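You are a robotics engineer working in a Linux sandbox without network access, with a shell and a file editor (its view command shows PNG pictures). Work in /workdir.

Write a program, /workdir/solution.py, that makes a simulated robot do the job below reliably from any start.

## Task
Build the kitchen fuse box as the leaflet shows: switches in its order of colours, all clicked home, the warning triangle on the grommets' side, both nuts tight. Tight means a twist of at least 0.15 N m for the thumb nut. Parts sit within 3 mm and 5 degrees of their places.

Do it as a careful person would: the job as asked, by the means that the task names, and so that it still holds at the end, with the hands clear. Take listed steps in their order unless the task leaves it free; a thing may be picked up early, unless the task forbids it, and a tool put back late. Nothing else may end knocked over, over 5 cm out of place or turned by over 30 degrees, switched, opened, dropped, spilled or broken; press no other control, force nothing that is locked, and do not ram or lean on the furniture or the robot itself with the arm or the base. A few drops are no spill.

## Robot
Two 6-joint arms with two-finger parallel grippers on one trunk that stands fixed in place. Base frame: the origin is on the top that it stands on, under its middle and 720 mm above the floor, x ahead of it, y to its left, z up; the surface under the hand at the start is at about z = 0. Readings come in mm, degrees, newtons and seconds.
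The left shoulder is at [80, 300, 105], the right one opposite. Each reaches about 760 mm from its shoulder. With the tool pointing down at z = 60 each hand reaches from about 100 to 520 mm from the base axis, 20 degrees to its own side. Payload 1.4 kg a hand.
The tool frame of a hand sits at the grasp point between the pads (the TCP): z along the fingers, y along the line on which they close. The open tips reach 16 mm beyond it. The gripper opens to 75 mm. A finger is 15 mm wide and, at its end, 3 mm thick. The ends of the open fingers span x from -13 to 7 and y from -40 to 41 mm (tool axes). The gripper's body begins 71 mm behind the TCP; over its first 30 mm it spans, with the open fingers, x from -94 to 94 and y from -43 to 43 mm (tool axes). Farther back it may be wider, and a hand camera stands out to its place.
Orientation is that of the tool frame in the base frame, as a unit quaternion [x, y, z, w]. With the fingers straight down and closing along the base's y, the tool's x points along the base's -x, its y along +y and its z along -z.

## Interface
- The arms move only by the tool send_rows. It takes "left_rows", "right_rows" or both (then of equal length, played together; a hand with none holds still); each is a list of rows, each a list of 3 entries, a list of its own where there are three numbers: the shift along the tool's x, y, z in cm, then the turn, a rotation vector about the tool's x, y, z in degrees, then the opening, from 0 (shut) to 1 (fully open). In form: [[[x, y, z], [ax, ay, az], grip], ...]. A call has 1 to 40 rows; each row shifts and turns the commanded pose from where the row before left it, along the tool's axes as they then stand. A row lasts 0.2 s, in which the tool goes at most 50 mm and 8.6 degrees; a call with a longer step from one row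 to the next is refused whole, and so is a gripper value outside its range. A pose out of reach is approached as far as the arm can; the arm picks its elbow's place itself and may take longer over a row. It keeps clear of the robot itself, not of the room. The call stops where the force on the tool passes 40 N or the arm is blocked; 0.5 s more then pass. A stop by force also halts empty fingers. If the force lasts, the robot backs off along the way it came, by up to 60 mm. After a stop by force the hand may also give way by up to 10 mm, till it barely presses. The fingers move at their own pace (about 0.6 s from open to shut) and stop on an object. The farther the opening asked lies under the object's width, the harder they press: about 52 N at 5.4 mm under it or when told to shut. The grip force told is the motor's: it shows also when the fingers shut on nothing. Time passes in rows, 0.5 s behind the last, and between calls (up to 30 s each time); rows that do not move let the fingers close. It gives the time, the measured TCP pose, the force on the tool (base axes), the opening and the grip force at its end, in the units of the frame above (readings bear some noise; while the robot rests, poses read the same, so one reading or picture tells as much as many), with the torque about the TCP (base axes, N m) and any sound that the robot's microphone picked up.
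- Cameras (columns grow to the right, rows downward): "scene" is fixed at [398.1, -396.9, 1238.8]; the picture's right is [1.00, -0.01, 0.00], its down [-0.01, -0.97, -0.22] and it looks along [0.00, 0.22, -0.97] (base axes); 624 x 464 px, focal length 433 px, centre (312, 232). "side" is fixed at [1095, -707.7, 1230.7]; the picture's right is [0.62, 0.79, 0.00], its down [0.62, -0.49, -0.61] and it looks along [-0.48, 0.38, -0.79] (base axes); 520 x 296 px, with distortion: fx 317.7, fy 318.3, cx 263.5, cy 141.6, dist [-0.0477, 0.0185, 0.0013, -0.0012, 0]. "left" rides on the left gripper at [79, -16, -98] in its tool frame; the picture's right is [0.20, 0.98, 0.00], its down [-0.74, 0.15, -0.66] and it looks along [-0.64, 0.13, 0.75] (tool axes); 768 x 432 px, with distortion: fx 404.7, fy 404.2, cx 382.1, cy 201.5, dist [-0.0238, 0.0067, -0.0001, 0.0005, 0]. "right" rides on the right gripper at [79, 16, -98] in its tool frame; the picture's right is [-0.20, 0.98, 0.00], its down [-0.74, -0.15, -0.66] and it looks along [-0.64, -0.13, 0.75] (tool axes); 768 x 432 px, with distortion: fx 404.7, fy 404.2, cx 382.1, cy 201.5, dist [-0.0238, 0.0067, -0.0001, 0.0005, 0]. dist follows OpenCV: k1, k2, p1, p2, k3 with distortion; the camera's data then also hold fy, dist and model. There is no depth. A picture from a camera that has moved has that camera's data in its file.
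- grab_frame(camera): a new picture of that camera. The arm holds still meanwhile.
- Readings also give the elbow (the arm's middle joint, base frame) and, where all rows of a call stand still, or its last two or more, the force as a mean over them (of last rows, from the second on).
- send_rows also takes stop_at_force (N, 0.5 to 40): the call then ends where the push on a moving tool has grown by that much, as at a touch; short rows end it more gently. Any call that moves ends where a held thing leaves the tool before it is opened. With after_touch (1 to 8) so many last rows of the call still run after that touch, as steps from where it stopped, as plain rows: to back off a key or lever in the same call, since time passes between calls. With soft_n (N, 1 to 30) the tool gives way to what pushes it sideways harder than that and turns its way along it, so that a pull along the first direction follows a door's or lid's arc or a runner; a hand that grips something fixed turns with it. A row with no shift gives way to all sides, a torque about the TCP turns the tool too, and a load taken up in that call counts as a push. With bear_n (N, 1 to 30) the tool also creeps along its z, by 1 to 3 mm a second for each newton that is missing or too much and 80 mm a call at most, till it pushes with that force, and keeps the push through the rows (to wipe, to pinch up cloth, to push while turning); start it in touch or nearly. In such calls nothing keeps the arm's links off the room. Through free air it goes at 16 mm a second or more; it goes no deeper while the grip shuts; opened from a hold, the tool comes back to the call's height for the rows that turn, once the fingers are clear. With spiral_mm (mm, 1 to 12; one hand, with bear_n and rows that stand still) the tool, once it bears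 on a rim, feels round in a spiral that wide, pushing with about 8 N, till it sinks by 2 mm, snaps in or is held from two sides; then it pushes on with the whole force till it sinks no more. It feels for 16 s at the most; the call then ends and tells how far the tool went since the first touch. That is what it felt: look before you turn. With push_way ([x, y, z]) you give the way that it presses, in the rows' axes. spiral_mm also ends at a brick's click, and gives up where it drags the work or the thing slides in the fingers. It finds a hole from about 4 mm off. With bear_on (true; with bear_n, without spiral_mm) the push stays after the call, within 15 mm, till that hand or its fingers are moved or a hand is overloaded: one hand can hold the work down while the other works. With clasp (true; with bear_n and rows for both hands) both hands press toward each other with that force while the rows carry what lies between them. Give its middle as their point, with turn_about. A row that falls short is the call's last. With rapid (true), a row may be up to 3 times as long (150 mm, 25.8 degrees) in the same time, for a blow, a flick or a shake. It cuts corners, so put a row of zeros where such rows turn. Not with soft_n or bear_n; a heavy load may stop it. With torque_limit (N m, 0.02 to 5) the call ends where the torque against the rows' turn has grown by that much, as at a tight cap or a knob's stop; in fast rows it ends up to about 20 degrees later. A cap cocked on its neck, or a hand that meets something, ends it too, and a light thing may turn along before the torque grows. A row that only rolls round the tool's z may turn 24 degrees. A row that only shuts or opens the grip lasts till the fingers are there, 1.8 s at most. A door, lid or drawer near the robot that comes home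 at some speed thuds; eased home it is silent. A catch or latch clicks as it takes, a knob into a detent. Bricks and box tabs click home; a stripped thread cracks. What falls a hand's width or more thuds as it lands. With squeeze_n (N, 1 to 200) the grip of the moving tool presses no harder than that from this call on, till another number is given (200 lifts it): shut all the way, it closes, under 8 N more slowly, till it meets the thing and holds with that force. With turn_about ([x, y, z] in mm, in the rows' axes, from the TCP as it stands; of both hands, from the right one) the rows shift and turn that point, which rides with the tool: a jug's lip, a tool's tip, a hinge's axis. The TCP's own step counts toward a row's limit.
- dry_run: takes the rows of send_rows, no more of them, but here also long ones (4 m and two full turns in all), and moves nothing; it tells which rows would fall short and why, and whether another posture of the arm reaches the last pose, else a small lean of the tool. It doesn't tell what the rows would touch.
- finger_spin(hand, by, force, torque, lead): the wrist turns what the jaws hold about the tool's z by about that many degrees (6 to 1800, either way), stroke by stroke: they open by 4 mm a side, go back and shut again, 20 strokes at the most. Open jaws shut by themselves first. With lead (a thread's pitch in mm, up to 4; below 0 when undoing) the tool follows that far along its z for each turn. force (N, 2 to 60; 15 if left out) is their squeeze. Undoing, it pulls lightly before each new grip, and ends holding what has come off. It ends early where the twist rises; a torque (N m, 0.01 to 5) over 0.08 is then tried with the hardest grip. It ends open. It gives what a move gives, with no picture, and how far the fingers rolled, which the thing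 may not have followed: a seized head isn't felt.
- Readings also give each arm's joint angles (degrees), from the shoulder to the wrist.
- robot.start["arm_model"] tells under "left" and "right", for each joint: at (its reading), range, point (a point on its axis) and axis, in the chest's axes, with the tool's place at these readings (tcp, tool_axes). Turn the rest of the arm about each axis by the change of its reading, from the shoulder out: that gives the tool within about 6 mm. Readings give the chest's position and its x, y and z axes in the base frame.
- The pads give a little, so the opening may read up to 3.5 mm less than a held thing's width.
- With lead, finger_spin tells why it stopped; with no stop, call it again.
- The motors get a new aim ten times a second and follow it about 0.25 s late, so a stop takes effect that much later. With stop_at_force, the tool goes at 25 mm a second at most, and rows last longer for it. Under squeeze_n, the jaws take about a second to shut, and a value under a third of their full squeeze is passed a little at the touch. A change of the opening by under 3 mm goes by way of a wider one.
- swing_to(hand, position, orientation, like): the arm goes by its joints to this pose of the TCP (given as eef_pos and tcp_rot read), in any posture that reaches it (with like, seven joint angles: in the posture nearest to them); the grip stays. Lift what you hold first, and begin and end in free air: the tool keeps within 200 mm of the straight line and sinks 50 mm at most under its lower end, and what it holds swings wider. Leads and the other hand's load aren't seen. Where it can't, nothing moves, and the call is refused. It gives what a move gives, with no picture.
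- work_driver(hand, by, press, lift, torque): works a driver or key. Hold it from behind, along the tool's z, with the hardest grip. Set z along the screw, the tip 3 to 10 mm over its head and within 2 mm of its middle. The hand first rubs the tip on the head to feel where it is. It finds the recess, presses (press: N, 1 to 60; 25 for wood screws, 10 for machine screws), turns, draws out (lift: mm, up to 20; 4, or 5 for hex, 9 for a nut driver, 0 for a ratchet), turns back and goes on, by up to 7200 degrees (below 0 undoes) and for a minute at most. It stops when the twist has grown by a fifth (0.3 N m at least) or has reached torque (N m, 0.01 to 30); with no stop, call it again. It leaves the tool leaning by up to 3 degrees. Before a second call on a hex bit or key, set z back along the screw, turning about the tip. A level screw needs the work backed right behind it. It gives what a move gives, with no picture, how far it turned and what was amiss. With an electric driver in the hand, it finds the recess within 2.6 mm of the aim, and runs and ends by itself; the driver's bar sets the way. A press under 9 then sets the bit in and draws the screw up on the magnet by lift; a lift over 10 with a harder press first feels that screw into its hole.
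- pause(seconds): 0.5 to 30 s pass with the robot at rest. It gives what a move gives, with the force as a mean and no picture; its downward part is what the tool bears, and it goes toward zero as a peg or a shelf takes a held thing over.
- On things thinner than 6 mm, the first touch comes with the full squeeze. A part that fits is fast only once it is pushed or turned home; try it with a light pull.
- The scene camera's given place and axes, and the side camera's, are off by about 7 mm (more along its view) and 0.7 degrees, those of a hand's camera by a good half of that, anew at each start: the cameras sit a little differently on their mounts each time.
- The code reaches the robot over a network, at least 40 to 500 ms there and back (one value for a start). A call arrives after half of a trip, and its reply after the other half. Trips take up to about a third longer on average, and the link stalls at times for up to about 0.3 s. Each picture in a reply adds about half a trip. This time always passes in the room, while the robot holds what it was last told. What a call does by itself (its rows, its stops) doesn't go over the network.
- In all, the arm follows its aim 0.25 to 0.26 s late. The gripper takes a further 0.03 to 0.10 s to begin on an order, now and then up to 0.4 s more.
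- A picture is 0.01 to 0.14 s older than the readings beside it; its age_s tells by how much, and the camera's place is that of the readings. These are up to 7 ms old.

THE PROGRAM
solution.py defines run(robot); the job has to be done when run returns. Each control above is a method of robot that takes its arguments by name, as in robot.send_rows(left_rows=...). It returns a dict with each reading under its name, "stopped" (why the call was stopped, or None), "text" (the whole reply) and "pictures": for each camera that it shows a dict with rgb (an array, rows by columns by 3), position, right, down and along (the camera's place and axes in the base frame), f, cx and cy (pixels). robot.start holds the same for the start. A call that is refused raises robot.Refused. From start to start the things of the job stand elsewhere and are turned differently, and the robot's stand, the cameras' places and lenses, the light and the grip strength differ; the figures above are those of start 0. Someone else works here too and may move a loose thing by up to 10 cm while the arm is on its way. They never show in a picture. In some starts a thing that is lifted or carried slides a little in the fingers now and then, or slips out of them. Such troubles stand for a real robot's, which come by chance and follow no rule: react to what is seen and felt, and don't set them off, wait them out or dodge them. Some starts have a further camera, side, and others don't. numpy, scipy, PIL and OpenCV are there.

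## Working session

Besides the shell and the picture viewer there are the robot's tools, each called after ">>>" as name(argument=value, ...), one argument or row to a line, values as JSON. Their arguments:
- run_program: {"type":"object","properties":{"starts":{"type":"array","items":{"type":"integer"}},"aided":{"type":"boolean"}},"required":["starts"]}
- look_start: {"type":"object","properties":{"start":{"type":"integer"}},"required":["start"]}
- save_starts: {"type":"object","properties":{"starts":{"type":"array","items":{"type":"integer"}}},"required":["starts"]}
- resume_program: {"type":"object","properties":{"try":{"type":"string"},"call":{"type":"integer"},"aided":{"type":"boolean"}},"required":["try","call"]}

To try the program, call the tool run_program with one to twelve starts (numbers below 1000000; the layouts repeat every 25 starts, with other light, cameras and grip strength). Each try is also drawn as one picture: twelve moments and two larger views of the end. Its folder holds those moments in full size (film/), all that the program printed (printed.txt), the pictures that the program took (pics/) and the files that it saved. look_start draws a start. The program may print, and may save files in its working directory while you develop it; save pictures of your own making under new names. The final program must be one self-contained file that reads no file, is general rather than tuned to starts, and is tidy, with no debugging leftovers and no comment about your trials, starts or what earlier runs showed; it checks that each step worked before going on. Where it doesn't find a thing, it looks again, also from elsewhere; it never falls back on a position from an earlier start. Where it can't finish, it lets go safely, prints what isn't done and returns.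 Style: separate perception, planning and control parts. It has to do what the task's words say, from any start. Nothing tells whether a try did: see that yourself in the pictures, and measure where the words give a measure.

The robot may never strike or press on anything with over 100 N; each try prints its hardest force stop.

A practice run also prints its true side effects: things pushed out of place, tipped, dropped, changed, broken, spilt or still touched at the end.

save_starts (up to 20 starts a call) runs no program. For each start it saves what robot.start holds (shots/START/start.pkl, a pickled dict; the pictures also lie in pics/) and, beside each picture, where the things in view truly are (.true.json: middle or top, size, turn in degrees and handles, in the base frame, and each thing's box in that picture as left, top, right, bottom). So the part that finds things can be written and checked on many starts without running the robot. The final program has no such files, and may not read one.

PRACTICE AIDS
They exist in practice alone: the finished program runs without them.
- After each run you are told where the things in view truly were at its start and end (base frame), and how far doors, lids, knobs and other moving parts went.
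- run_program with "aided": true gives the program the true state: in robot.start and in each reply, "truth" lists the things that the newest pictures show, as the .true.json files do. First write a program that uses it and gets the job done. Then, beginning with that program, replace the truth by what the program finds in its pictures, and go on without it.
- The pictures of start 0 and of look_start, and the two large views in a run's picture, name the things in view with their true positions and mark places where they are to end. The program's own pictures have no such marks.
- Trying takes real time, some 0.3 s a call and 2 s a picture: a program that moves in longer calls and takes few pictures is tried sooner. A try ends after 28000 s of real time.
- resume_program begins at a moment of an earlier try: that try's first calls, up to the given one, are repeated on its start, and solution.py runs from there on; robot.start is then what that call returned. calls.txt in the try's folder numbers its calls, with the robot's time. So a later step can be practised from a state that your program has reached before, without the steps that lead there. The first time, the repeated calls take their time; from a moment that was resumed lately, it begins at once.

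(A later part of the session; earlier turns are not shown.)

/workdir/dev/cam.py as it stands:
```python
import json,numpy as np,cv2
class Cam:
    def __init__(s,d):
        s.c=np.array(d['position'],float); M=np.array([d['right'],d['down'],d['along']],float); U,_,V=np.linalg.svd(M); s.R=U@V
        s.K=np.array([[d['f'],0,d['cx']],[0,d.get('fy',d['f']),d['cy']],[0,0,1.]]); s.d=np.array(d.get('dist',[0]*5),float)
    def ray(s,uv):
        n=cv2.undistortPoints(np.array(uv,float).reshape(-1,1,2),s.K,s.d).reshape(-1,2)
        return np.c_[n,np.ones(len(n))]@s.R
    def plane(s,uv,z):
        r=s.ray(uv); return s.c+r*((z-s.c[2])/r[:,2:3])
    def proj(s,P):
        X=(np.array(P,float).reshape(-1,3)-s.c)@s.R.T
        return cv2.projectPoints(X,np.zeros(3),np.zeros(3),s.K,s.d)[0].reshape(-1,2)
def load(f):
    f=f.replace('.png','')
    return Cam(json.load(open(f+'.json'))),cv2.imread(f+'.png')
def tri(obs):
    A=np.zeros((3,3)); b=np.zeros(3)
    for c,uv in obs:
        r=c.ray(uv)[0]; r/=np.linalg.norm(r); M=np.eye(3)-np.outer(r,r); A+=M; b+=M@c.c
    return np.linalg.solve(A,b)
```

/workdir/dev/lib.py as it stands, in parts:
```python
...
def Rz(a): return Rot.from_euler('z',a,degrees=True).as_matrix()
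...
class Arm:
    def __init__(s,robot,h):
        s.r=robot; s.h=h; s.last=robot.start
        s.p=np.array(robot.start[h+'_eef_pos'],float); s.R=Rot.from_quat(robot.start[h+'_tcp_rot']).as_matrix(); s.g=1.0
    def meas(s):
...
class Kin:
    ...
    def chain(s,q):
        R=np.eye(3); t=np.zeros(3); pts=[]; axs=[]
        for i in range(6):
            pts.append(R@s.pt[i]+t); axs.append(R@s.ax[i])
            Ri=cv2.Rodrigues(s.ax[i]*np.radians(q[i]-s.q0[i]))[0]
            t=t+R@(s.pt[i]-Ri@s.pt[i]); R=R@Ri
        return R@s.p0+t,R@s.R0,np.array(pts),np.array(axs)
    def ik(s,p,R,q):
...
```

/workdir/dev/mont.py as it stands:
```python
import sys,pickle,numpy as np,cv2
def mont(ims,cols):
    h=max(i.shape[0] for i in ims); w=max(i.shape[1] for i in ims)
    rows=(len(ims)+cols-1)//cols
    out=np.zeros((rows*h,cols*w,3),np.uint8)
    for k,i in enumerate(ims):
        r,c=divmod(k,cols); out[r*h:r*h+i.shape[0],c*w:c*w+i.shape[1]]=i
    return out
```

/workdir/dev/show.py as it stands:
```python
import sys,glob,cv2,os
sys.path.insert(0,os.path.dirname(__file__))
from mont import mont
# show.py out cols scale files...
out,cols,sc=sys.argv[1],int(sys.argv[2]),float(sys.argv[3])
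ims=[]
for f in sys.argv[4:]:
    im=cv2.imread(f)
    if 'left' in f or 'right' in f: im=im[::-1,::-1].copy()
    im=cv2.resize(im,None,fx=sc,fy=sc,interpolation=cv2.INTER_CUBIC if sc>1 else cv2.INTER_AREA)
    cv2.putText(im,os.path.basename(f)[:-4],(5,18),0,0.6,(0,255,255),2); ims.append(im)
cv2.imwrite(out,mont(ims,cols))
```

```bash
cd /workdir; python3 - <<'E'
import pickle
L=pickle.load(open('runs/005_start0/log.pkl','rb'))
for i,(n,k,o,t) in enumerate(L):
    if n=='send_rows':
        for key in o:
            if 'reach' in key or 'clear' in key: print(i,t[0],t[1].round(),key,o[key],o[t[0]+'_joint angles'])
print(L[3][2].keys(), L[3][2]['truth'][:2] if 'truth' in L[3][2] else '')
E
```

```text
36 right [ 185. -357.   60.] right hand out of reach, approached as far as the arm can row 5 (row 5: the arm would meet the robot's body; short by 8.0 mm and 2.0 degrees) [-21.8, -17.5, 0.0, 132.6, 66.7, 90.2, 0.7]
38 right [ 185. -359.   60.] right hand out of reach, approached as far as the arm can row 1 (row 1: the arm would meet the robot's body; short by 2.0 mm and 7.0 degrees) [-21.9, -17.5, 0.0, 132.6, 66.0, 90.2, 0.7]
42 right [ 189. -356.   60.] right hand out of reach, approached as far as the arm can row 1 (row 1: the arm would meet the robot's body; short by 1.0 mm and 6.0 degrees) [-38.7, -31.9, 0.0, 140.5, 69.8, 90.2, 99.7]
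125 left [ 99. 129.  55.] left hand out of reach, approached as far as the arm can row 16 (row 16: the arm would meet the robot's body; short by 2.0 mm and 5.0 degrees) [79.6, -15.7, 0.0, 134.6, 62.0, 89.3, 0.2]
127 left [ 99. 127.  55.] left hand out of reach, approached as far as the arm can row 1 (row 1: the arm would meet the robot's body; short by 2.0 mm and 6.0 degrees) [79.6, -15.6, 0.0, 134.6, 62.0, 89.3, 0.0]
129 left [150. 140. 130.] left hand out of reach, approached as far as the arm can row 12 (row 12: the arm would meet the robot's body; short by 3.0 mm and 4.0 degrees) [64.5, -34.8, 0.0, 132.8, 82.7, 89.3, 69.6]
130 left [400. 200. 140.] left hand out of reach, approached as far as the arm can row 1 (row 1: the arm would meet the robot's body; short by 28.0 mm and 6.0 degrees) [64.5, -34.9, 0.0, 132.7, 82.8, 89.3, 70.3]
131 left [540. 180. 135.] left hand out of reach, approached as far as the arm can row 1 (row 1: the arm would meet the robot's body; short by 30.0 mm and 3.0 degrees) [64.5, -34.9, 0.0, 132.7, 82.8, 89.3, 70.3]
135 left [550. 200. 135.] left hand out of reach, approached as far as the arm can row 10 (row 10: the arm would meet the robot's body; short by 1.0 mm and 3.0 degrees) [64.3, -35.8, 0.0, 131.0, 83.6, 89.4, 78.9]
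137 left [490. 290. 110.] left hand out of reach, approached as far as the arm can row 1 (row 1: the arm would meet the robot's body; short by 14.0 mm and 5.0 degrees) [64.3, -36.0, 0.0, 131.1, 83.8, 89.4, 79.9]
139 left [510. 300. 100.] left hand out of reach, approached as far as the arm can row 1 (row 1: the arm would meet the robot's body; short by 2.0 mm and 5.0 degrees) [64.0, -36.1, 0.0, 131.1, 83.8, 89.3, 79.8]
dict_keys(['stopped', 'text', 'taken', 'truth', 'pictures']) [{'name': 'busbar comb', 'centre': [97.0, 127.0, 5.0], 'size': [106.0, 10.0, 26.0], 'yaw': -54.0, 'tilt': 90, 'foot_top_z': [0.0, 10.0]}, {'name': 'cable grommet', 'centre': [178.0, -248.0, 10.0], 'size': [32.0, 13.0, 20.0], 'yaw': 167.0, 'tilt': 0, 'foot_top_z': [0.0, 21.0]}]
```

```bash
cd /workdir; F=($(ls runs/005_start0/pics/*right.png)); python3 dev/show.py view/a.png 6 0.4 ${F[@]:1};  F=($(ls runs/005_start0/pics/*left.png)); python3 dev/show.py view/b.png 6 0.4 ${F[@]:1}
```

```text
(no output)
```

View /workdir/view/a.png

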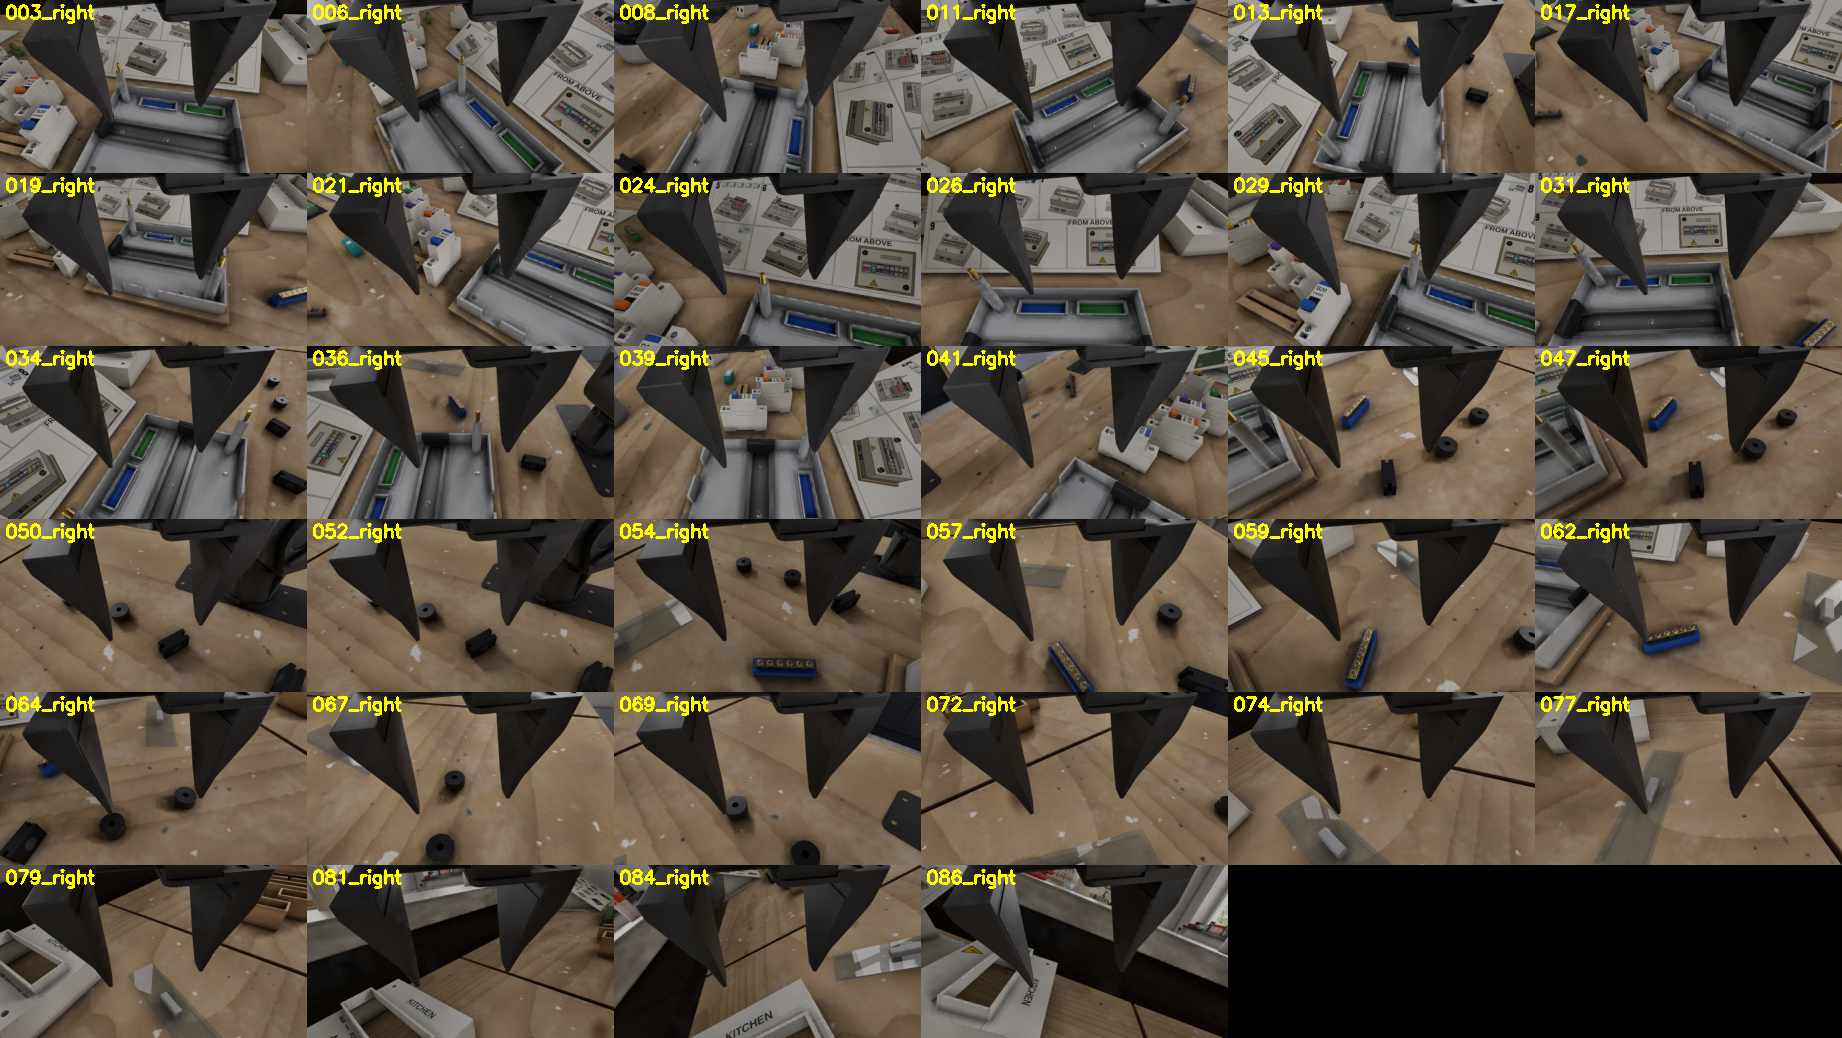

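View /workdir/view/b.png

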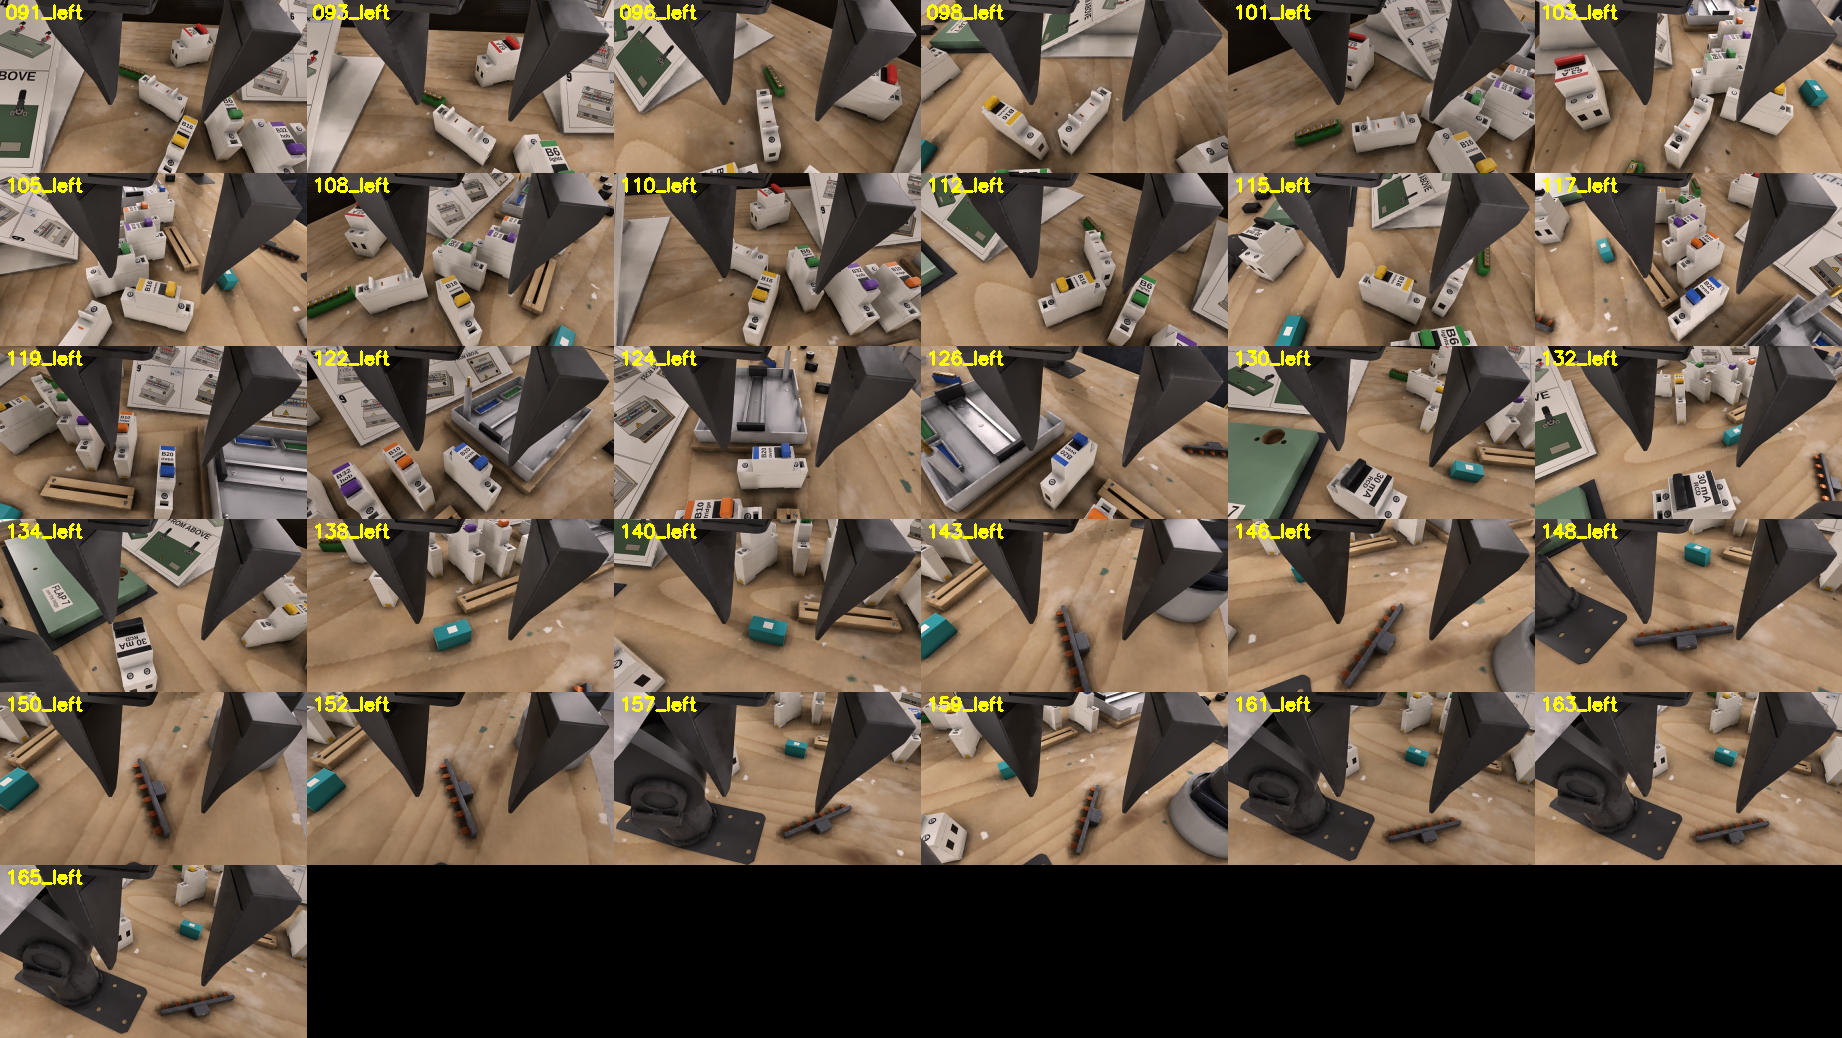

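```bash
cd /workdir; cat > dev/sfm.py <<'E'
import sys,pickle,numpy as np,cv2,itertools,scipy.sparse as sp,scipy.sparse.linalg as sla
sys.path.insert(0,'/workdir/dev')
from cam import *
from scipy.spatial.transform import Rotation as Rot
def frames(logf):
    L=pickle.load(open(logf,'rb')); F=[]; last=L[0][2]
    for i,(n,k,o,t) in enumerate(L):
        if 'left_eef_pos' in o: last=o
        for h,p in o.get('pictures',{}).items():
            if h in('left','right'):
                F.append(dict(h=h,cam=Cam(p),rgb=p['rgb'],rd={a:b for a,b in last.items() if a not in('pictures','truth')},i=i))
    return F
def gmask(F,h):
    S=np.array([f['rgb'].max(2) for f in F if f['h']==h])
    m=(np.percentile(S,85,axis=0)<np.percentile(S,50)*0.95).astype(np.uint8)
    m=cv2.morphologyEx(m,cv2.MORPH_CLOSE,np.ones((25,25)))
    return cv2.dilate(m,np.ones((13,13)))==0
def ortho(f,mask,res=0.6,z=0,maxd=430):
    c=f['cam']; n=int(2*380/res)
    d=c.R[2].copy(); d[2]=0; d/=np.linalg.norm(d); o=c.c[:2]+d[:2]*150-380
    g=np.arange(n)*res; X,Y=np.meshgrid(o[0]+g,o[1]+g); P=np.stack([X,Y,0*X+z],-1)
    Q=(P-c.c)@c.R.T; zc=np.maximum(Q[...,2],1); x=Q[...,0]/zc; y=Q[...,1]/zc; r2=np.minimum(x*x+y*y,3)
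    k=1+c.d[0]*r2+c.d[1]*r2*r2
    u=((x*k+2*c.d[2]*x*y+c.d[3]*(r2+2*x*x))*c.K[0,0]+c.K[0,2]).astype(np.float32); v=((y*k+c.d[2]*(r2+2*y*y)+2*c.d[3]*x*y)*c.K[1,1]+c.K[1,2]).astype(np.float32)
    im=cv2.remap(f['rgb'],u,v,cv2.INTER_CUBIC)
    m=cv2.remap(mask.astype(np.uint8),u,v,cv2.INTER_NEAREST)*(np.linalg.norm(Q,axis=2)<maxd)*(Q[...,2]>10)
    return im,m.astype(np.uint8),o
def wood(im):
    f=cv2.GaussianBlur(im,(0,0),3).astype(float)+1
    rg=f[...,0]/f[...,1]; bg=f[...,2]/f[...,1]
    w=((rg>1.12)&(rg<1.6)&(bg<0.88)&(bg>0.5)&(f[...,1]>30)).astype(np.uint8)
    w=cv2.morphologyEx(w,cv2.MORPH_CLOSE,np.ones((15,15)))
    return cv2.erode(w,np.ones((17,17)))
def feats(F):
    M={h:gmask(F,h) for h in {f['h'] for f in F}}
    sift=cv2.SIFT_create(1500,contrastThreshold=0.008)
    for f in F:
        f['mask']=M[f['h']]
        im,m,o=ortho(f,f['mask']); g=cv2.cvtColor(im,cv2.COLOR_RGB2GRAY).astype(np.float32)
        g=np.clip(128*cv2.GaussianBlur(g,(0,0),0.7)/(cv2.GaussianBlur(g,(0,0),15)+3),0,255).astype(np.uint8)
        m=cv2.erode(m,np.ones((11,11)))*wood(im)
        kp=sift.detect(g,m); seen=set(); k2=[]
        for k in kp:
            if k.pt not in seen: seen.add(k.pt); k.angle=0; k2.append(k)
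        kp,de=sift.compute(g,k2)
        xy=np.array([k.pt for k in kp]).reshape(-1,2)*0.6+o
        f['pxy']=xy; f['pde']=de; f['puv']=f['cam'].proj(np.c_[xy,0*xy[:,0]]) if len(xy) else xy
        s2=cv2.SIFT_create(1500,contrastThreshold=0.02)
        w=cv2.dilate(wood(f['rgb']),np.ones((5,5)))
        kp,de=s2.detectAndCompute(cv2.cvtColor(f['rgb'],cv2.COLOR_RGB2GRAY),(f['mask']&(w==0)).astype(np.uint8))
        f['uv']=np.array([k.pt for k in kp]).reshape(-1,2); f['de']=de
def match(F):
    P=[];G=[]
    for i,j in itertools.combinations(range(len(F)),2):
        a,b=F[i],F[j]
        if np.linalg.norm(a['cam'].c-b['cam'].c)>500: continue
        if len(a['pxy'])>10 and len(b['pxy'])>10:
            D=(a['pde']**2).sum(1)[:,None]+(b['pde']**2).sum(1)[None]-2*a['pde']@b['pde'].T
            near=np.abs(a['pxy'][:,None]-b['pxy'][None]).max(2)<60
            D=np.where(near,D,1e9); k=np.argpartition(D,1,axis=1)[:,:2]; r=np.arange(len(D))
            ok=(D[r,k[:,0]]<0.65*D[r,k[:,1]])&(D[r,k[:,0]]<280**2)&(D.argmin(0)[k[:,0]]==r)
            if ok.sum()>=10:
                H,inl=cv2.findHomography(a['pxy'][ok],b['pxy'][k[ok,0]],cv2.RANSAC,0.9)
                if H is not None and inl.sum()>=12:
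                    inl=inl.ravel()>0; P+=[((i,x),(j,y)) for x,y in zip(r[ok][inl],k[ok,0][inl])]
        if len(a['uv'])>10 and len(b['uv'])>10 and a['cam'].R[2]@b['cam'].R[2]>0.6:
            D=(a['de']**2).sum(1)[:,None]+(b['de']**2).sum(1)[None]-2*a['de']@b['de'].T
            k=np.argpartition(D,1,axis=1)[:,:2]; r=np.arange(len(D))
            ok=(D[r,k[:,0]]<0.5*D[r,k[:,1]])&(D.argmin(0)[k[:,0]]==r)
            if ok.sum()>=15 and np.linalg.norm(a['cam'].c-b['cam'].c)>30:
                n=lambda f,uv:cv2.undistortPoints(uv.reshape(-1,1,2),f['cam'].K,f['cam'].d).reshape(-1,2)
                E,inl=cv2.findEssentialMat(n(a,a['uv'][ok]),n(b,b['uv'][k[ok,0]]),np.eye(3),cv2.RANSAC,0.999,0.8/400)
                if E is not None and inl.sum()>=15:
                    inl=inl.ravel()>0; G+=[((i,x),(j,y)) for x,y in zip(r[ok][inl],k[ok,0][inl])]
    return P,G
def tracks(M):
    par={}
    def fd(x):
        while par.setdefault(x,x)!=x: par[x]=par[par[x]]; x=par[x]
        return x
    for a,b in M: par[fd(a)]=fd(b)
    T={}
    for x in list(par): T.setdefault(fd(x),[]).append(x)
    return [t for t in T.values() if len({i for i,_ in t})==len(t)]
def skew(v):
    S=np.zeros(v.shape[:-1]+(3,3)); S[...,0,1]=-v[...,2];S[...,0,2]=v[...,1];S[...,1,0]=v[...,2];S[...,1,2]=-v[...,0];S[...,2,0]=-v[...,1];S[...,2,1]=v[...,0]; return S
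def ba(F,P,G):
    X=[];pl=[];ci=[];pi=[];uv=[]
    for planar,T in((1,tracks(P)),(0,tracks(G))):
        for t in T:
            if planar: x=np.r_[np.mean([F[i]['pxy'][k] for i,k in t],0),0]
            else:
                x=tri([(F[i]['cam'],F[i]['uv'][k]) for i,k in t])
                if not(-40<x[2]<220) or max(np.abs(F[i]['cam'].proj(x)[0]-F[i]['uv'][k]).max() for i,k in t)>40 or min((x-F[i]['cam'].c)@F[i]['cam'].R[2] for i,k in t)<70: continue
            for i,k in t:
                c=F[i]['cam']; ci.append(i);pi.append(len(X)); uv.append(cv2.undistortPoints(np.array(F[i]['puv' if planar else 'uv'][k],float).reshape(1,1,2),c.K,c.d).ravel())
            X.append(x);pl.append(planar)
    X=np.array(X);pl=np.array(pl);ci=np.array(ci);pi=np.array(pi);uv=np.array(uv); n=len(F)
    C=np.array([f['cam'].c for f in F]);R=np.array([f['cam'].R for f in F]);C0=C.copy();R0=R.copy();X0=X.copy()
    for it in range(30):
        d=X[pi]-C[ci]; q=np.einsum('nij,nj->ni',R[ci],d); r=(q[:,:2]/q[:,2:]-uv)*404
        e=np.linalg.norm(r,axis=1); sc=max(0.5,20*0.7**it); w=1/(1+(e/sc)**2)**0.5/0.5
        if it>15: w*=e<3
        A=np.zeros((len(q),2,3));A[:,0,0]=A[:,1,1]=1/q[:,2];A[:,:,2]=-q[:,:2]/q[:,2:]**2;A*=404*w[:,None,None]
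        JX=A@R[ci]; J=np.concatenate([-JX,JX@skew(d),JX],2)
        cols=np.concatenate([6*ci[:,None]+np.arange(6),6*n+3*pi[:,None]+np.arange(3)],1)
        Js=sp.csr_matrix((J.ravel(),(np.repeat(np.arange(2*len(q)),9),np.repeat(cols,2,0).ravel())),shape=(2*len(q),6*n+3*len(X)))
        dr=Rot.from_matrix(R.transpose(0,2,1)@R0).as_rotvec()
        pw=np.r_[np.tile([1/15]*3+[1/0.08]*3,n),np.c_[np.full((len(X),2),1e-3),np.where(pl,10,1e-3)].ravel()]**2
        pr=np.r_[np.c_[C-C0,dr].ravel(),(X-X0).ravel()]
        H=(Js.T@Js+sp.diags(pw)).tocsc(); g=Js.T@(r*w[:,None]).ravel()+pw*pr
        m=6*n; B=H[:m,m:]; V=H[m:,m:].tobsr((3,3)); V.sort_indices(); V=sp.bsr_matrix((np.linalg.inv(V.data),V.indices,V.indptr),shape=V.shape)
        S=(H[:m,:m]-B@V@B.T).toarray(); dc=-np.linalg.solve(S,g[:m]-B@(V@g[m:])); dx=-V@(g[m:]+B.T@dc)
        dc=dc.reshape(-1,6); C+=dc[:,:3]; R=R@Rot.from_rotvec(-dc[:,3:]).as_matrix(); X+=dx.reshape(-1,3)
    print('pts',pl.sum(),len(pl),'med err',np.median(e),'inl',(e<1.5).mean())
    cov=np.sqrt(np.diag(np.linalg.inv(S))).reshape(-1,6)
    for i,f in enumerate(F):
        import copy
        f['true']=copy.deepcopy(f['cam']); f['true'].c=C[i]; f['true'].R=R[i]; f['n']=(((ci==i)&(e<1.5)&(pl[pi]>0)).sum(),((ci==i)&(e<1.5)&(pl[pi]==0)).sum()); f['sd']=cov[i]
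    return X,pl
if __name__=='__main__':
    F=frames(sys.argv[1]+'/log.pkl'); feats(F); P,G=match(F); X,pl=ba(F,P,G)
    for f in F:
        for k in('pde','de'): f.pop(k)
    pickle.dump((F,X,pl),open(sys.argv[1]+'/sfm.pkl','wb'))
    np.set_printoptions(precision=1,suppress=True,linewidth=200)
    for k,f in enumerate(F):
        h=f['h']; dR=f['true'].R.T@f['cam'].R; p=np.array(f['rd'][h+'_eef_pos']); pt=f['true'].c+dR@(p-f['cam'].c)
        print(k,h[0],[int(x) for x in f['n']],p,'dTCP',pt-p,'drot',Rot.from_matrix(dR).as_rotvec(degrees=True),np.delete(f['rd'][h+'_joint angles'],2).round(0))
E
time python3 dev/sfm.py runs/005_start0
```

```text
pts 1155 2856 med err 0.16170683218105958 inl 0.9746912085250666
0 r [0, 222] [ 399.6 -292.3  122.9] dTCP [ 7.   4.6 -1.6] drot [ 1.1 -3.6 -0.8] [ 1. 25. 74. 81. 89.  1.]
1 l [37, 73] [398.2 291.6 117.2] dTCP [-5.3  3.3 -2.3] drot [-1.1 -0.4 -2.3] [ 1. 25. 76. 79. 89.  1.]
2 r [0, 237] [ 300.3 -181.1  146.3] dTCP [2.1 5.7 1.1] drot [ 2.  -2.3 -1. ] [26.  9. 90. 81. 89. -0.]
3 r [0, 293] [ 321.9 -204.7  145.7] dTCP [-0.1  5.7  0.1] drot [ 1.9 -2.5 -1.2] [ 26.   8.  91.  81.  89. -42.]
4 r [19, 189] [ 358.2 -202.8  146.4] dTCP [-0.3  1.5  3. ] drot [ 1.8 -2.6 -1.6] [ 26.   8.  90.  81.  89. -90.]
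5 r [0, 278] [ 295.4 -146.2  149.6] dTCP [4.  6.1 3.4] drot [ 2.1 -2.1 -0.7] [27.  8. 90. 81. 89. 42.]
6 r [23, 203] [ 319.8 -118.4  150.2] dTCP [4.8 5.6 4.4] drot [ 2.1 -2.3 -0.6] [26.  8. 90. 81. 89. 91.]
7 r [17, 165] [ 198.3 -152.   132.1] dTCP [-3.3  4.5  1.3] drot [ 2.1 -1.5 -1.1] [ 46.  -4. 107.  78.  89.  -0.]
8 r [21, 97] [ 204.3 -213.4  130.4] dTCP [1.5 5.9 1. ] drot [ 2.2 -2.3 -0.8] [ 30. -14. 116.  78.  89.   0.]
9 r [28, 190] [ 232.6 -107.2  125.7] dTCP [-4.2  5.1 -0.1] drot [ 2.2 -1.5 -1.1] [48.  8. 96. 77. 89. -0.]
10 r [0, 446] [ 379.9 -115.8  126.2] dTCP [-1.   9.   0.8] drot [ 2.2 -2.2 -0.8] [30. 31. 64. 83. 89.  1.]
11 r [0, 329] [ 376.7 -207.2  122. ] dTCP [2.6 6.7 0.4] drot [ 1.4 -2.5 -1. ] [16. 25. 75. 82. 90.  1.]
12 r [0, 302] [324.5 -92.4 127. ] dTCP [-3.1  6.6  0.8] drot [ 2.1 -1.8 -0.9] [38. 25. 74. 82. 89. -0.]
13 r [0, 289] [ 328.  -238.1  123.2] dTCP [4.6 5.2 0.2] drot [ 1.3 -2.6 -0.9] [13. 12. 92. 78. 90.  0.]
14 r [0, 197] [ 341.4 -164.8  124.8] dTCP [7.1 4.  3.3] drot [ 1.5 -2.5 -0.8] [18. 12. 91. 78. 90. 71.]
15 r [15, 73] [ 279.7 -196.5  126.3] dTCP [9.3 2.6 5.7] drot [ 1.7 -2.9 -0.3] [ 14.  -7. 111.  76.  90.  88.]
16 r [0, 192] [ 343.5 -165.4  125.4] dTCP [-2.1  1.7  1.6] drot [ 2.  -2.3 -1.6] [ 33.  12.  91.  77.  90. -71.]
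17 r [69, 0] [ 279.2 -121.4  123.5] dTCP [-3.1  1.4  2.2] drot [ 2.1 -1.7 -1.4] [ 48.   3. 102.  77.  89. -90.]
18 r [100, 40] [ 186.9 -351.    68.6] dTCP [10.5 -2.4  0.1] drot [-0.1 -3.  -0.9] [-22. -18. 133.  67.  90.   1.]
19 r [90, 40] [ 189.5 -351.9   67.8] dTCP [12.  -2.7 -0.1] drot [-0.2 -3.3 -0.9] [-22. -18. 133.  66.  90.   1.]
20 r [154, 0] [ 200.5 -357.5   67.9] dTCP [ 11.  -12.7   3.9] drot [-1.3 -3.3 -0.3] [-39. -32. 140.  70.  90.  99.]
21 r [145, 0] [ 200.7 -357.9   67.9] dTCP [ 11.2 -12.8   3.9] drot [-1.3 -3.3 -0.8] [-39. -32. 140.  70.  90. 100.]
22 r [50, 0] [ 293.8 -399.6   63. ] dTCP [11.6 -9.1  3.8] drot [-0.7 -3.3 -1.2] [-33.  -4. 122.  63.  90. 102.]
23 r [85, 0] [ 293.4 -399.7   65.7] dTCP [13.1 -5.5  1.8] drot [-0.5 -3.3 -1.9] [-31.   4. 114.  63.  90.  52.]
24 r [57, 0] [ 292.9 -402.1   66.3] dTCP [11.6 -1.6  0.7] drot [-0.3 -3.2 -1.8] [-25.   8. 110.  63.  90.   8.]
25 r [0, 44] [ 298.1 -406.7   63.6] dTCP [6.4 0.2 3.9] drot [-0.2 -2.4 -2.2] [-17.   7. 111.  63.  90. -44.]
26 r [70, 0] [ 170.5 -473.6   62.4] dTCP [11.1 -6.5 -0.1] drot [-1.4 -2.7 -1. ] [-49.  -5. 124.  62.  90. -43.]
27 r [124, 0] [ 165.  -463.8   60.2] dTCP [12.4 -9.7 -0.8] drot [-1.6 -2.5 -0.5] [-58.  -4. 124.  62.  90.   5.]
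28 r [65, 0] [ 173.8 -472.    60.6] dTCP [ 10.6 -14.5   0.5] drot [-1.9 -2.4 -0.5] [-66.  -7. 126.  62.  90.  56.]
29 r [131, 0] [ 353.9 -585.5   89. ] dTCP [13.8 -9.1  1. ] drot [-1.4 -3.1 -1. ] [-49.  35.  67.  76.  90.  59.]
30 r [79, 0] [ 338.2 -589.1   90.2] dTCP [13.4 -4.8 -0.6] drot [-1.1 -3.  -1.8] [-47.  39.  59.  80.  90.   6.]
31 r [60, 0] [ 331.  -603.1   79.7] dTCP [10.1 -2.2 -1.4] drot [-1.  -2.6 -1.9] [-43.  39.  62.  80.  90. -49.]
32 r [57, 16] [ 379.3 -520.1  138.4] dTCP [11.9 -2.7 -0.3] drot [-0.4 -3.1 -0.7] [-35.  34.  56.  85.  90.   3.]
33 r [0, 46] [ 488.7 -520.9  162.9] dTCP [10.5  4.4  2.8] drot [-0.1 -2.5 -0.9] [-27.  45.  32.  81.  91.   3.]
34 r [0, 20] [ 538.  -507.1  127.9] dTCP [3.3 0.2 6.3] drot [-0.2 -2.5 -0.4] [-27.  38.  56.  59.  90.  58.]
35 r [0, 18] [ 527.7 -563.   154.7] dTCP [ 6.  10.7  4.3] drot [ 0.4 -3.2 -1. ] [-25.  42.  46.  62.  93. -51.]
36 l [0, 112] [358.7 246.8 137.9] dTCP [-2.5  1.9 -2.1] drot [-1.2 -0.5 -2. ] [ 9. 16. 83. 80. 89.  1.]
37 l [13, 106] [431.  234.2 122.8] dTCP [-3.   5.1 -3.6] drot [-1.  -0.3 -2. ] [10. 34. 62. 84. 89.  1.]
38 l [43, 0] [434.5 214.6 119.1] dTCP [-7.4  2.9 -2. ] drot [-1.2 -0.1 -2.9] [ 8. 33. 63. 84. 89. 43.]
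39 l [24, 0] [445.3 206.9 111.6] dTCP [-10.2  -0.6  -1.6] drot [-1.4 -0.1 -3. ] [ 7. 29. 71. 82. 89. 92.]
40 l [0, 49] [437.  249.9 123.3] dTCP [-1.2  4.1 -1.7] drot [-0.8 -0.  -1.8] [ 12.  31.  65.  83.  89. -44.]
41 l [0, 0] [453.6 251.3 110. ] dTCP [ 0.  0. -0.] drot [0. 0. 0.] [ 13.  29.  71.  82.  89. -92.]
42 l [0, 14] [366.5 227.6 117.8] dTCP [-0.4 -2.5 -0.2] drot [-0.3  0.1 -2.3] [ 21.  10.  95.  77.  89. -93.]
43 l [0, 87] [349.7 223.1 122.6] dTCP [-0.  -2.5 -2.8] drot [-0.8 -0.  -3. ] [ 20.  12.  92.  76.  89. -46.]
44 l [0, 58] [344.1 213.6 122.8] dTCP [-2.1  0.3 -2.8] drot [-1.  -0.3 -3. ] [17. 14. 89. 76. 89. -2.]
45 l [19, 14] [350.3 201.6 120. ] dTCP [-5.9  1.1 -2. ] drot [-1.1 -0.1 -3. ] [13. 14. 90. 76. 89. 42.]
46 l [15, 13] [357.1 194.3 118.2] dTCP [-8.5 -2.2 -1.2] drot [-1.3 -0.2 -2.7] [11. 10. 96. 76. 89. 91.]
47 l [14, 0] [285.9 -10.9 125.5] dTCP [-1.3 -0.5 -3.7] drot [-0.5  0.2 -2.2] [47. 23. 77. 79. 89. 93.]
48 l [0, 124] [283.7  -0.4 125.7] dTCP [ 1.9  0.9 -4.3] drot [-0.3  0.4 -1.5] [48. 29. 68. 82. 89. 47.]
49 l [0, 81] [288.1  11.2 126.1] dTCP [ 4.3 -1.2 -4.9] drot [-0.1  0.4 -1.3] [51. 31. 64. 83. 89.  2.]
50 l [0, 74] [301.   12.5 120.6] dTCP [ 5.2 -4.  -5.5] drot [ 0.4  0.5 -1.4] [ 54.  31.  66.  83.  89. -43.]
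51 l [46, 16] [311.8   8.6 112.6] dTCP [ 3.5 -6.5 -6.6] drot [ 0.2  0.5 -1.6] [ 55.  27.  74.  81.  89. -92.]
52 l [12, 55] [183.1 299.2 123. ] dTCP [-2.8 -3.6 -4.4] drot [-0.8 -0.9 -2.6] [  1. -24. 124.  79.  90.  -1.]
53 l [0, 53] [187.  309.3 122.7] dTCP [-1.3 -5.5 -4.8] drot [-1.2 -1.  -1.5] [  7. -26. 125.  80.  90. -35.]
54 l [0, 66] [186.2 290.7 123.1] dTCP [-7.1 -4.6 -0.7] drot [-1.  -0.6 -2.9] [ -7. -26. 125.  80.  90.  35.]
55 l [46, 0] [215.  181.2  71.8] dTCP [-2.2 -2.  -1.7] drot [-0.4  0.5 -2.2] [ 37.  -5. 122.  64.  89.   1.]
56 l [33, 0] [219.5 176.4  66.4] dTCP [-3.2 -2.1 -1.9] drot [-0.7  0.2 -3. ] [ 31.  -5. 123.  63.  90.  31.]
57 l [88, 0] [ 94.5 133.   61. ] dTCP [ 2.3 -4.4 -3.9] drot [ 1.1  0.5 -2.1] [ 77. -10. 129.  62.  89.   1.]
58 l [106, 0] [ 93.  127.1  55.3] dTCP [-0.3 -4.4 -3.9] drot [ 0.2  0.4 -3. ] [ 70. -11. 131.  61.  89.  38.]
59 l [30, 0] [ 94.4 119.9  55.9] dTCP [-4.  -4.9 -3.7] drot [-0.1  0.1 -2.8] [ 65. -19. 136.  62.  89.  83.]
60 l [243, 0] [ 83.8 157.8  53.2] dTCP [ 2.1 -7.3 -4.7] drot [ 0.5  0.4 -2. ] [ 80. -16. 135.  62.  89.   0.]
61 l [239, 0] [ 84.  157.5  53.4] dTCP [ 2.3 -7.4 -4.6] drot [ 0.4  0.4 -2. ] [ 80. -16. 135.  62.  89.   0.]
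62 l [64, 0] [ 65.  188.8 108. ] dTCP [-6.2 -6.5 -2.7] drot [-0.1  0.2 -2.3] [ 64. -35. 133.  83.  89.  70.]
63 l [66, 0] [ 85.7 161.7 102.9] dTCP [-0.8 -5.9 -3.5] drot [ 0.4  0.2 -1.3] [ 70. -21. 127.  74.  89.  27.]
64 l [161, 0] [ 67.7 180.1 116.5] dTCP [-7.  -6.9 -2.6] drot [-0.1  0.2 -2.8] [ 64. -36. 131.  84.  89.  79.]
65 l [188, 0] [ 67.5 180.3 116.5] dTCP [-7.1 -6.6 -2.3] drot [-0.1  0.3 -2.3] [ 64. -36. 131.  84.  89.  80.]
66 l [182, 0] [ 68.1 180.3 116.5] dTCP [-7.  -6.8 -2.6] drot [-0.   0.2 -2.2] [ 64. -36. 131.  84.  89.  80.]
real	2m34.354s
user	2m58.693s
sys	0m14.756s
```

```bash
cd /workdir/dev; cat > fitkin.py <<'E'
from lib import *
from cam import *
import sys
from scipy.optimize import least_squares
run=sys.argv[1]
F,X,pl=pickle.load(open(run+'/sfm.pkl','rb')); L=pickle.load(open(run+'/log.pkl','rb')); st=L[0][2]
np.set_printoptions(precision=2,suppress=True,linewidth=200)
def grav(K,q):
    p,R,pts,axs=K.chain(q)
    ms=[(1.0,(pts[1]+pts[2])/2,2),(0.9,(pts[2]+pts[3])/2,3),(0.4,pts[4],4),(0.4,pts[5],5),(0.8,p-R[:,2]*100,6)]
    return np.array([sum(m*9.81e-3*np.cross(c-pts[j],[0,0,-1])@axs[j] for m,c,k in ms if k>j) for j in range(6)])
for h in('right','left'):
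    K=Kin(st,h); D=[]
    for f in F:
        if f['h']!=h or sum(f['n'])<40: continue
        p=np.array(f['rd'][h+'_eef_pos']); R=Rot.from_quat(f['rd'][h+'_tcp_rot']).as_matrix()
        if not D: pass
        q=K.ik(p,R,np.delete(f['rd'][h+'_joint angles'],2)); p,R,_,_=K.chain(q)
        tag=[l for l in L[:f['i']+1] if l[3] is not None and l[3][0]==h]
        e=np.zeros(6)
        if tag:
            qc=K.ik(tag[-1][3][1],tag[-1][3][2],q); e=qc-q
        D.append(dict(q=q,cp=R.T@(f['cam'].c-p),cR=R.T@f['cam'].R.T,f=f,g=grav(K,q),e=e))
    print(h,len(D),np.mean([d['cp'] for d in D],0),np.std([d['cp'] for d in D],0))
    for name,free in [('off',range(0,16)),('off+grav',range(0,19)),('off+grav+bl',range(0,25))]:
        free=list(free)
        def res(y,pr=True):
            x=np.zeros(25); x[free]=y; out=[]
            for d in D:
                dq=x[:6]+np.r_[0,x[16:19]*(d['g'][1:4]),0,0]+x[19:25]*np.clip(d['e']/0.3,-1,1)
                p,R,_,_=K.chain(d['q']+dq)
                c=p+R@(d['cp']+x[6:9]); Rc=R@Rot.from_rotvec(x[9:12],degrees=True).as_matrix()@d['cR']
                t=d['f']['true']; G=Rz(x[14]); ct=G@t.c*(1+x[15]/100)+np.r_[x[12:14],0]
                out.append(np.r_[ct-c,3*Rot.from_matrix(G@t.R.T@Rc.T).as_rotvec(degrees=True)])
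            if not pr: return np.array(out)
            return np.r_[np.ravel(out),x[:6]/3,x[6:9]/5,x[9:12]/0.5,x[12:16]/20,x[16:]/3]
        s=least_squares(res,np.zeros(len(free)),loss='soft_l1',f_scale=1)
        r=res(s.x,False); print(name,'rms',np.sqrt((r**2).mean(0))/[1,1,1,3,3,3],'\n  dq',s.x[:6],'cam',s.x[6:12],'G',s.x[12:16],s.x[16:])
    print(np.array([d['g'] for d in D]).mean(0),np.array([d['g'] for d in D]).std(0))
E
python3 fitkin.py ../runs/005_start0
```

```text
right 33 [ 78.07  16.76 -98.01] [1.15 1.69 0.41]
off rms [0.64 0.95 1.44 0.27 0.27 0.47] 
  dq [ 0.74 -0.22  0.26 -3.16 -0.71  2.04] cam [ 0.64  2.73 -4.7  -0.11  0.26  0.  ] G [ 3.35 10.57 -0.3   0.9 ] []
off+grav rms [0.58 0.93 1.21 0.27 0.29 0.47] 
  dq [ 0.76 -0.91  0.71 -2.25 -0.72  1.97] cam [ 0.37  2.77 -0.66 -0.08  0.2  -0.  ] G [ 2.69  9.54 -0.2   0.72] [ 0.08 -0.21  0.31]
off+grav+bl rms [0.58 0.86 1.27 0.2  0.24 0.41] 
  dq [ 0.77 -0.89  0.65 -2.08 -0.76  1.92] cam [ 0.35  2.66  0.64 -0.08  0.18  0.  ] G [ 3.26  9.12 -0.22  0.57] [ 0.07 -0.24  0.27 -0.1  -0.05 -0.08 -0.14  0.19 -0.16]
[ 0.    5.97  4.95 -0.06  0.04 -0.  ] [0.   2.45 0.18 0.19 0.21 0.  ]
left 24 [ 77.97 -16.88 -97.94] [0.96 1.39 0.64]
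off rms [1.12 0.75 1.33 0.56 0.33 0.55] 
  dq [-0.64  0.14  0.6  -0.62 -0.61 -3.93] cam [-0.27  2.26  0.96 -0.01 -0.19  0.04] G [ 1.88 11.79 -1.19 -0.24] []
off+grav rms [1.06 0.74 1.36 0.52 0.38 0.55] 
  dq [-0.75  0.36  1.66 -0.52 -0.57 -3.9 ] cam [-0.23  2.33  1.36  0.06 -0.19  0.04] G [ 2.69 11.5  -1.05 -0.25] [-0.03 -0.24  0.16]
off+grav+bl rms [0.92 0.72 1.3  0.43 0.33 0.31] 
  dq [-0.41  0.27  1.87 -0.45 -0.73 -4.11] cam [-0.43  2.19  1.69  0.18 -0.16  0.05] G [ 1.01 12.23 -1.39 -0.21] [-0.02 -0.3  -0.36 -0.16 -0.06 -0.08 -0.26  0.32 -0.36]
[ 0.    4.84  4.92 -0.09  0.06 -0.  ] [0.   3.33 0.14 0.11 0.2  0.  ]
```

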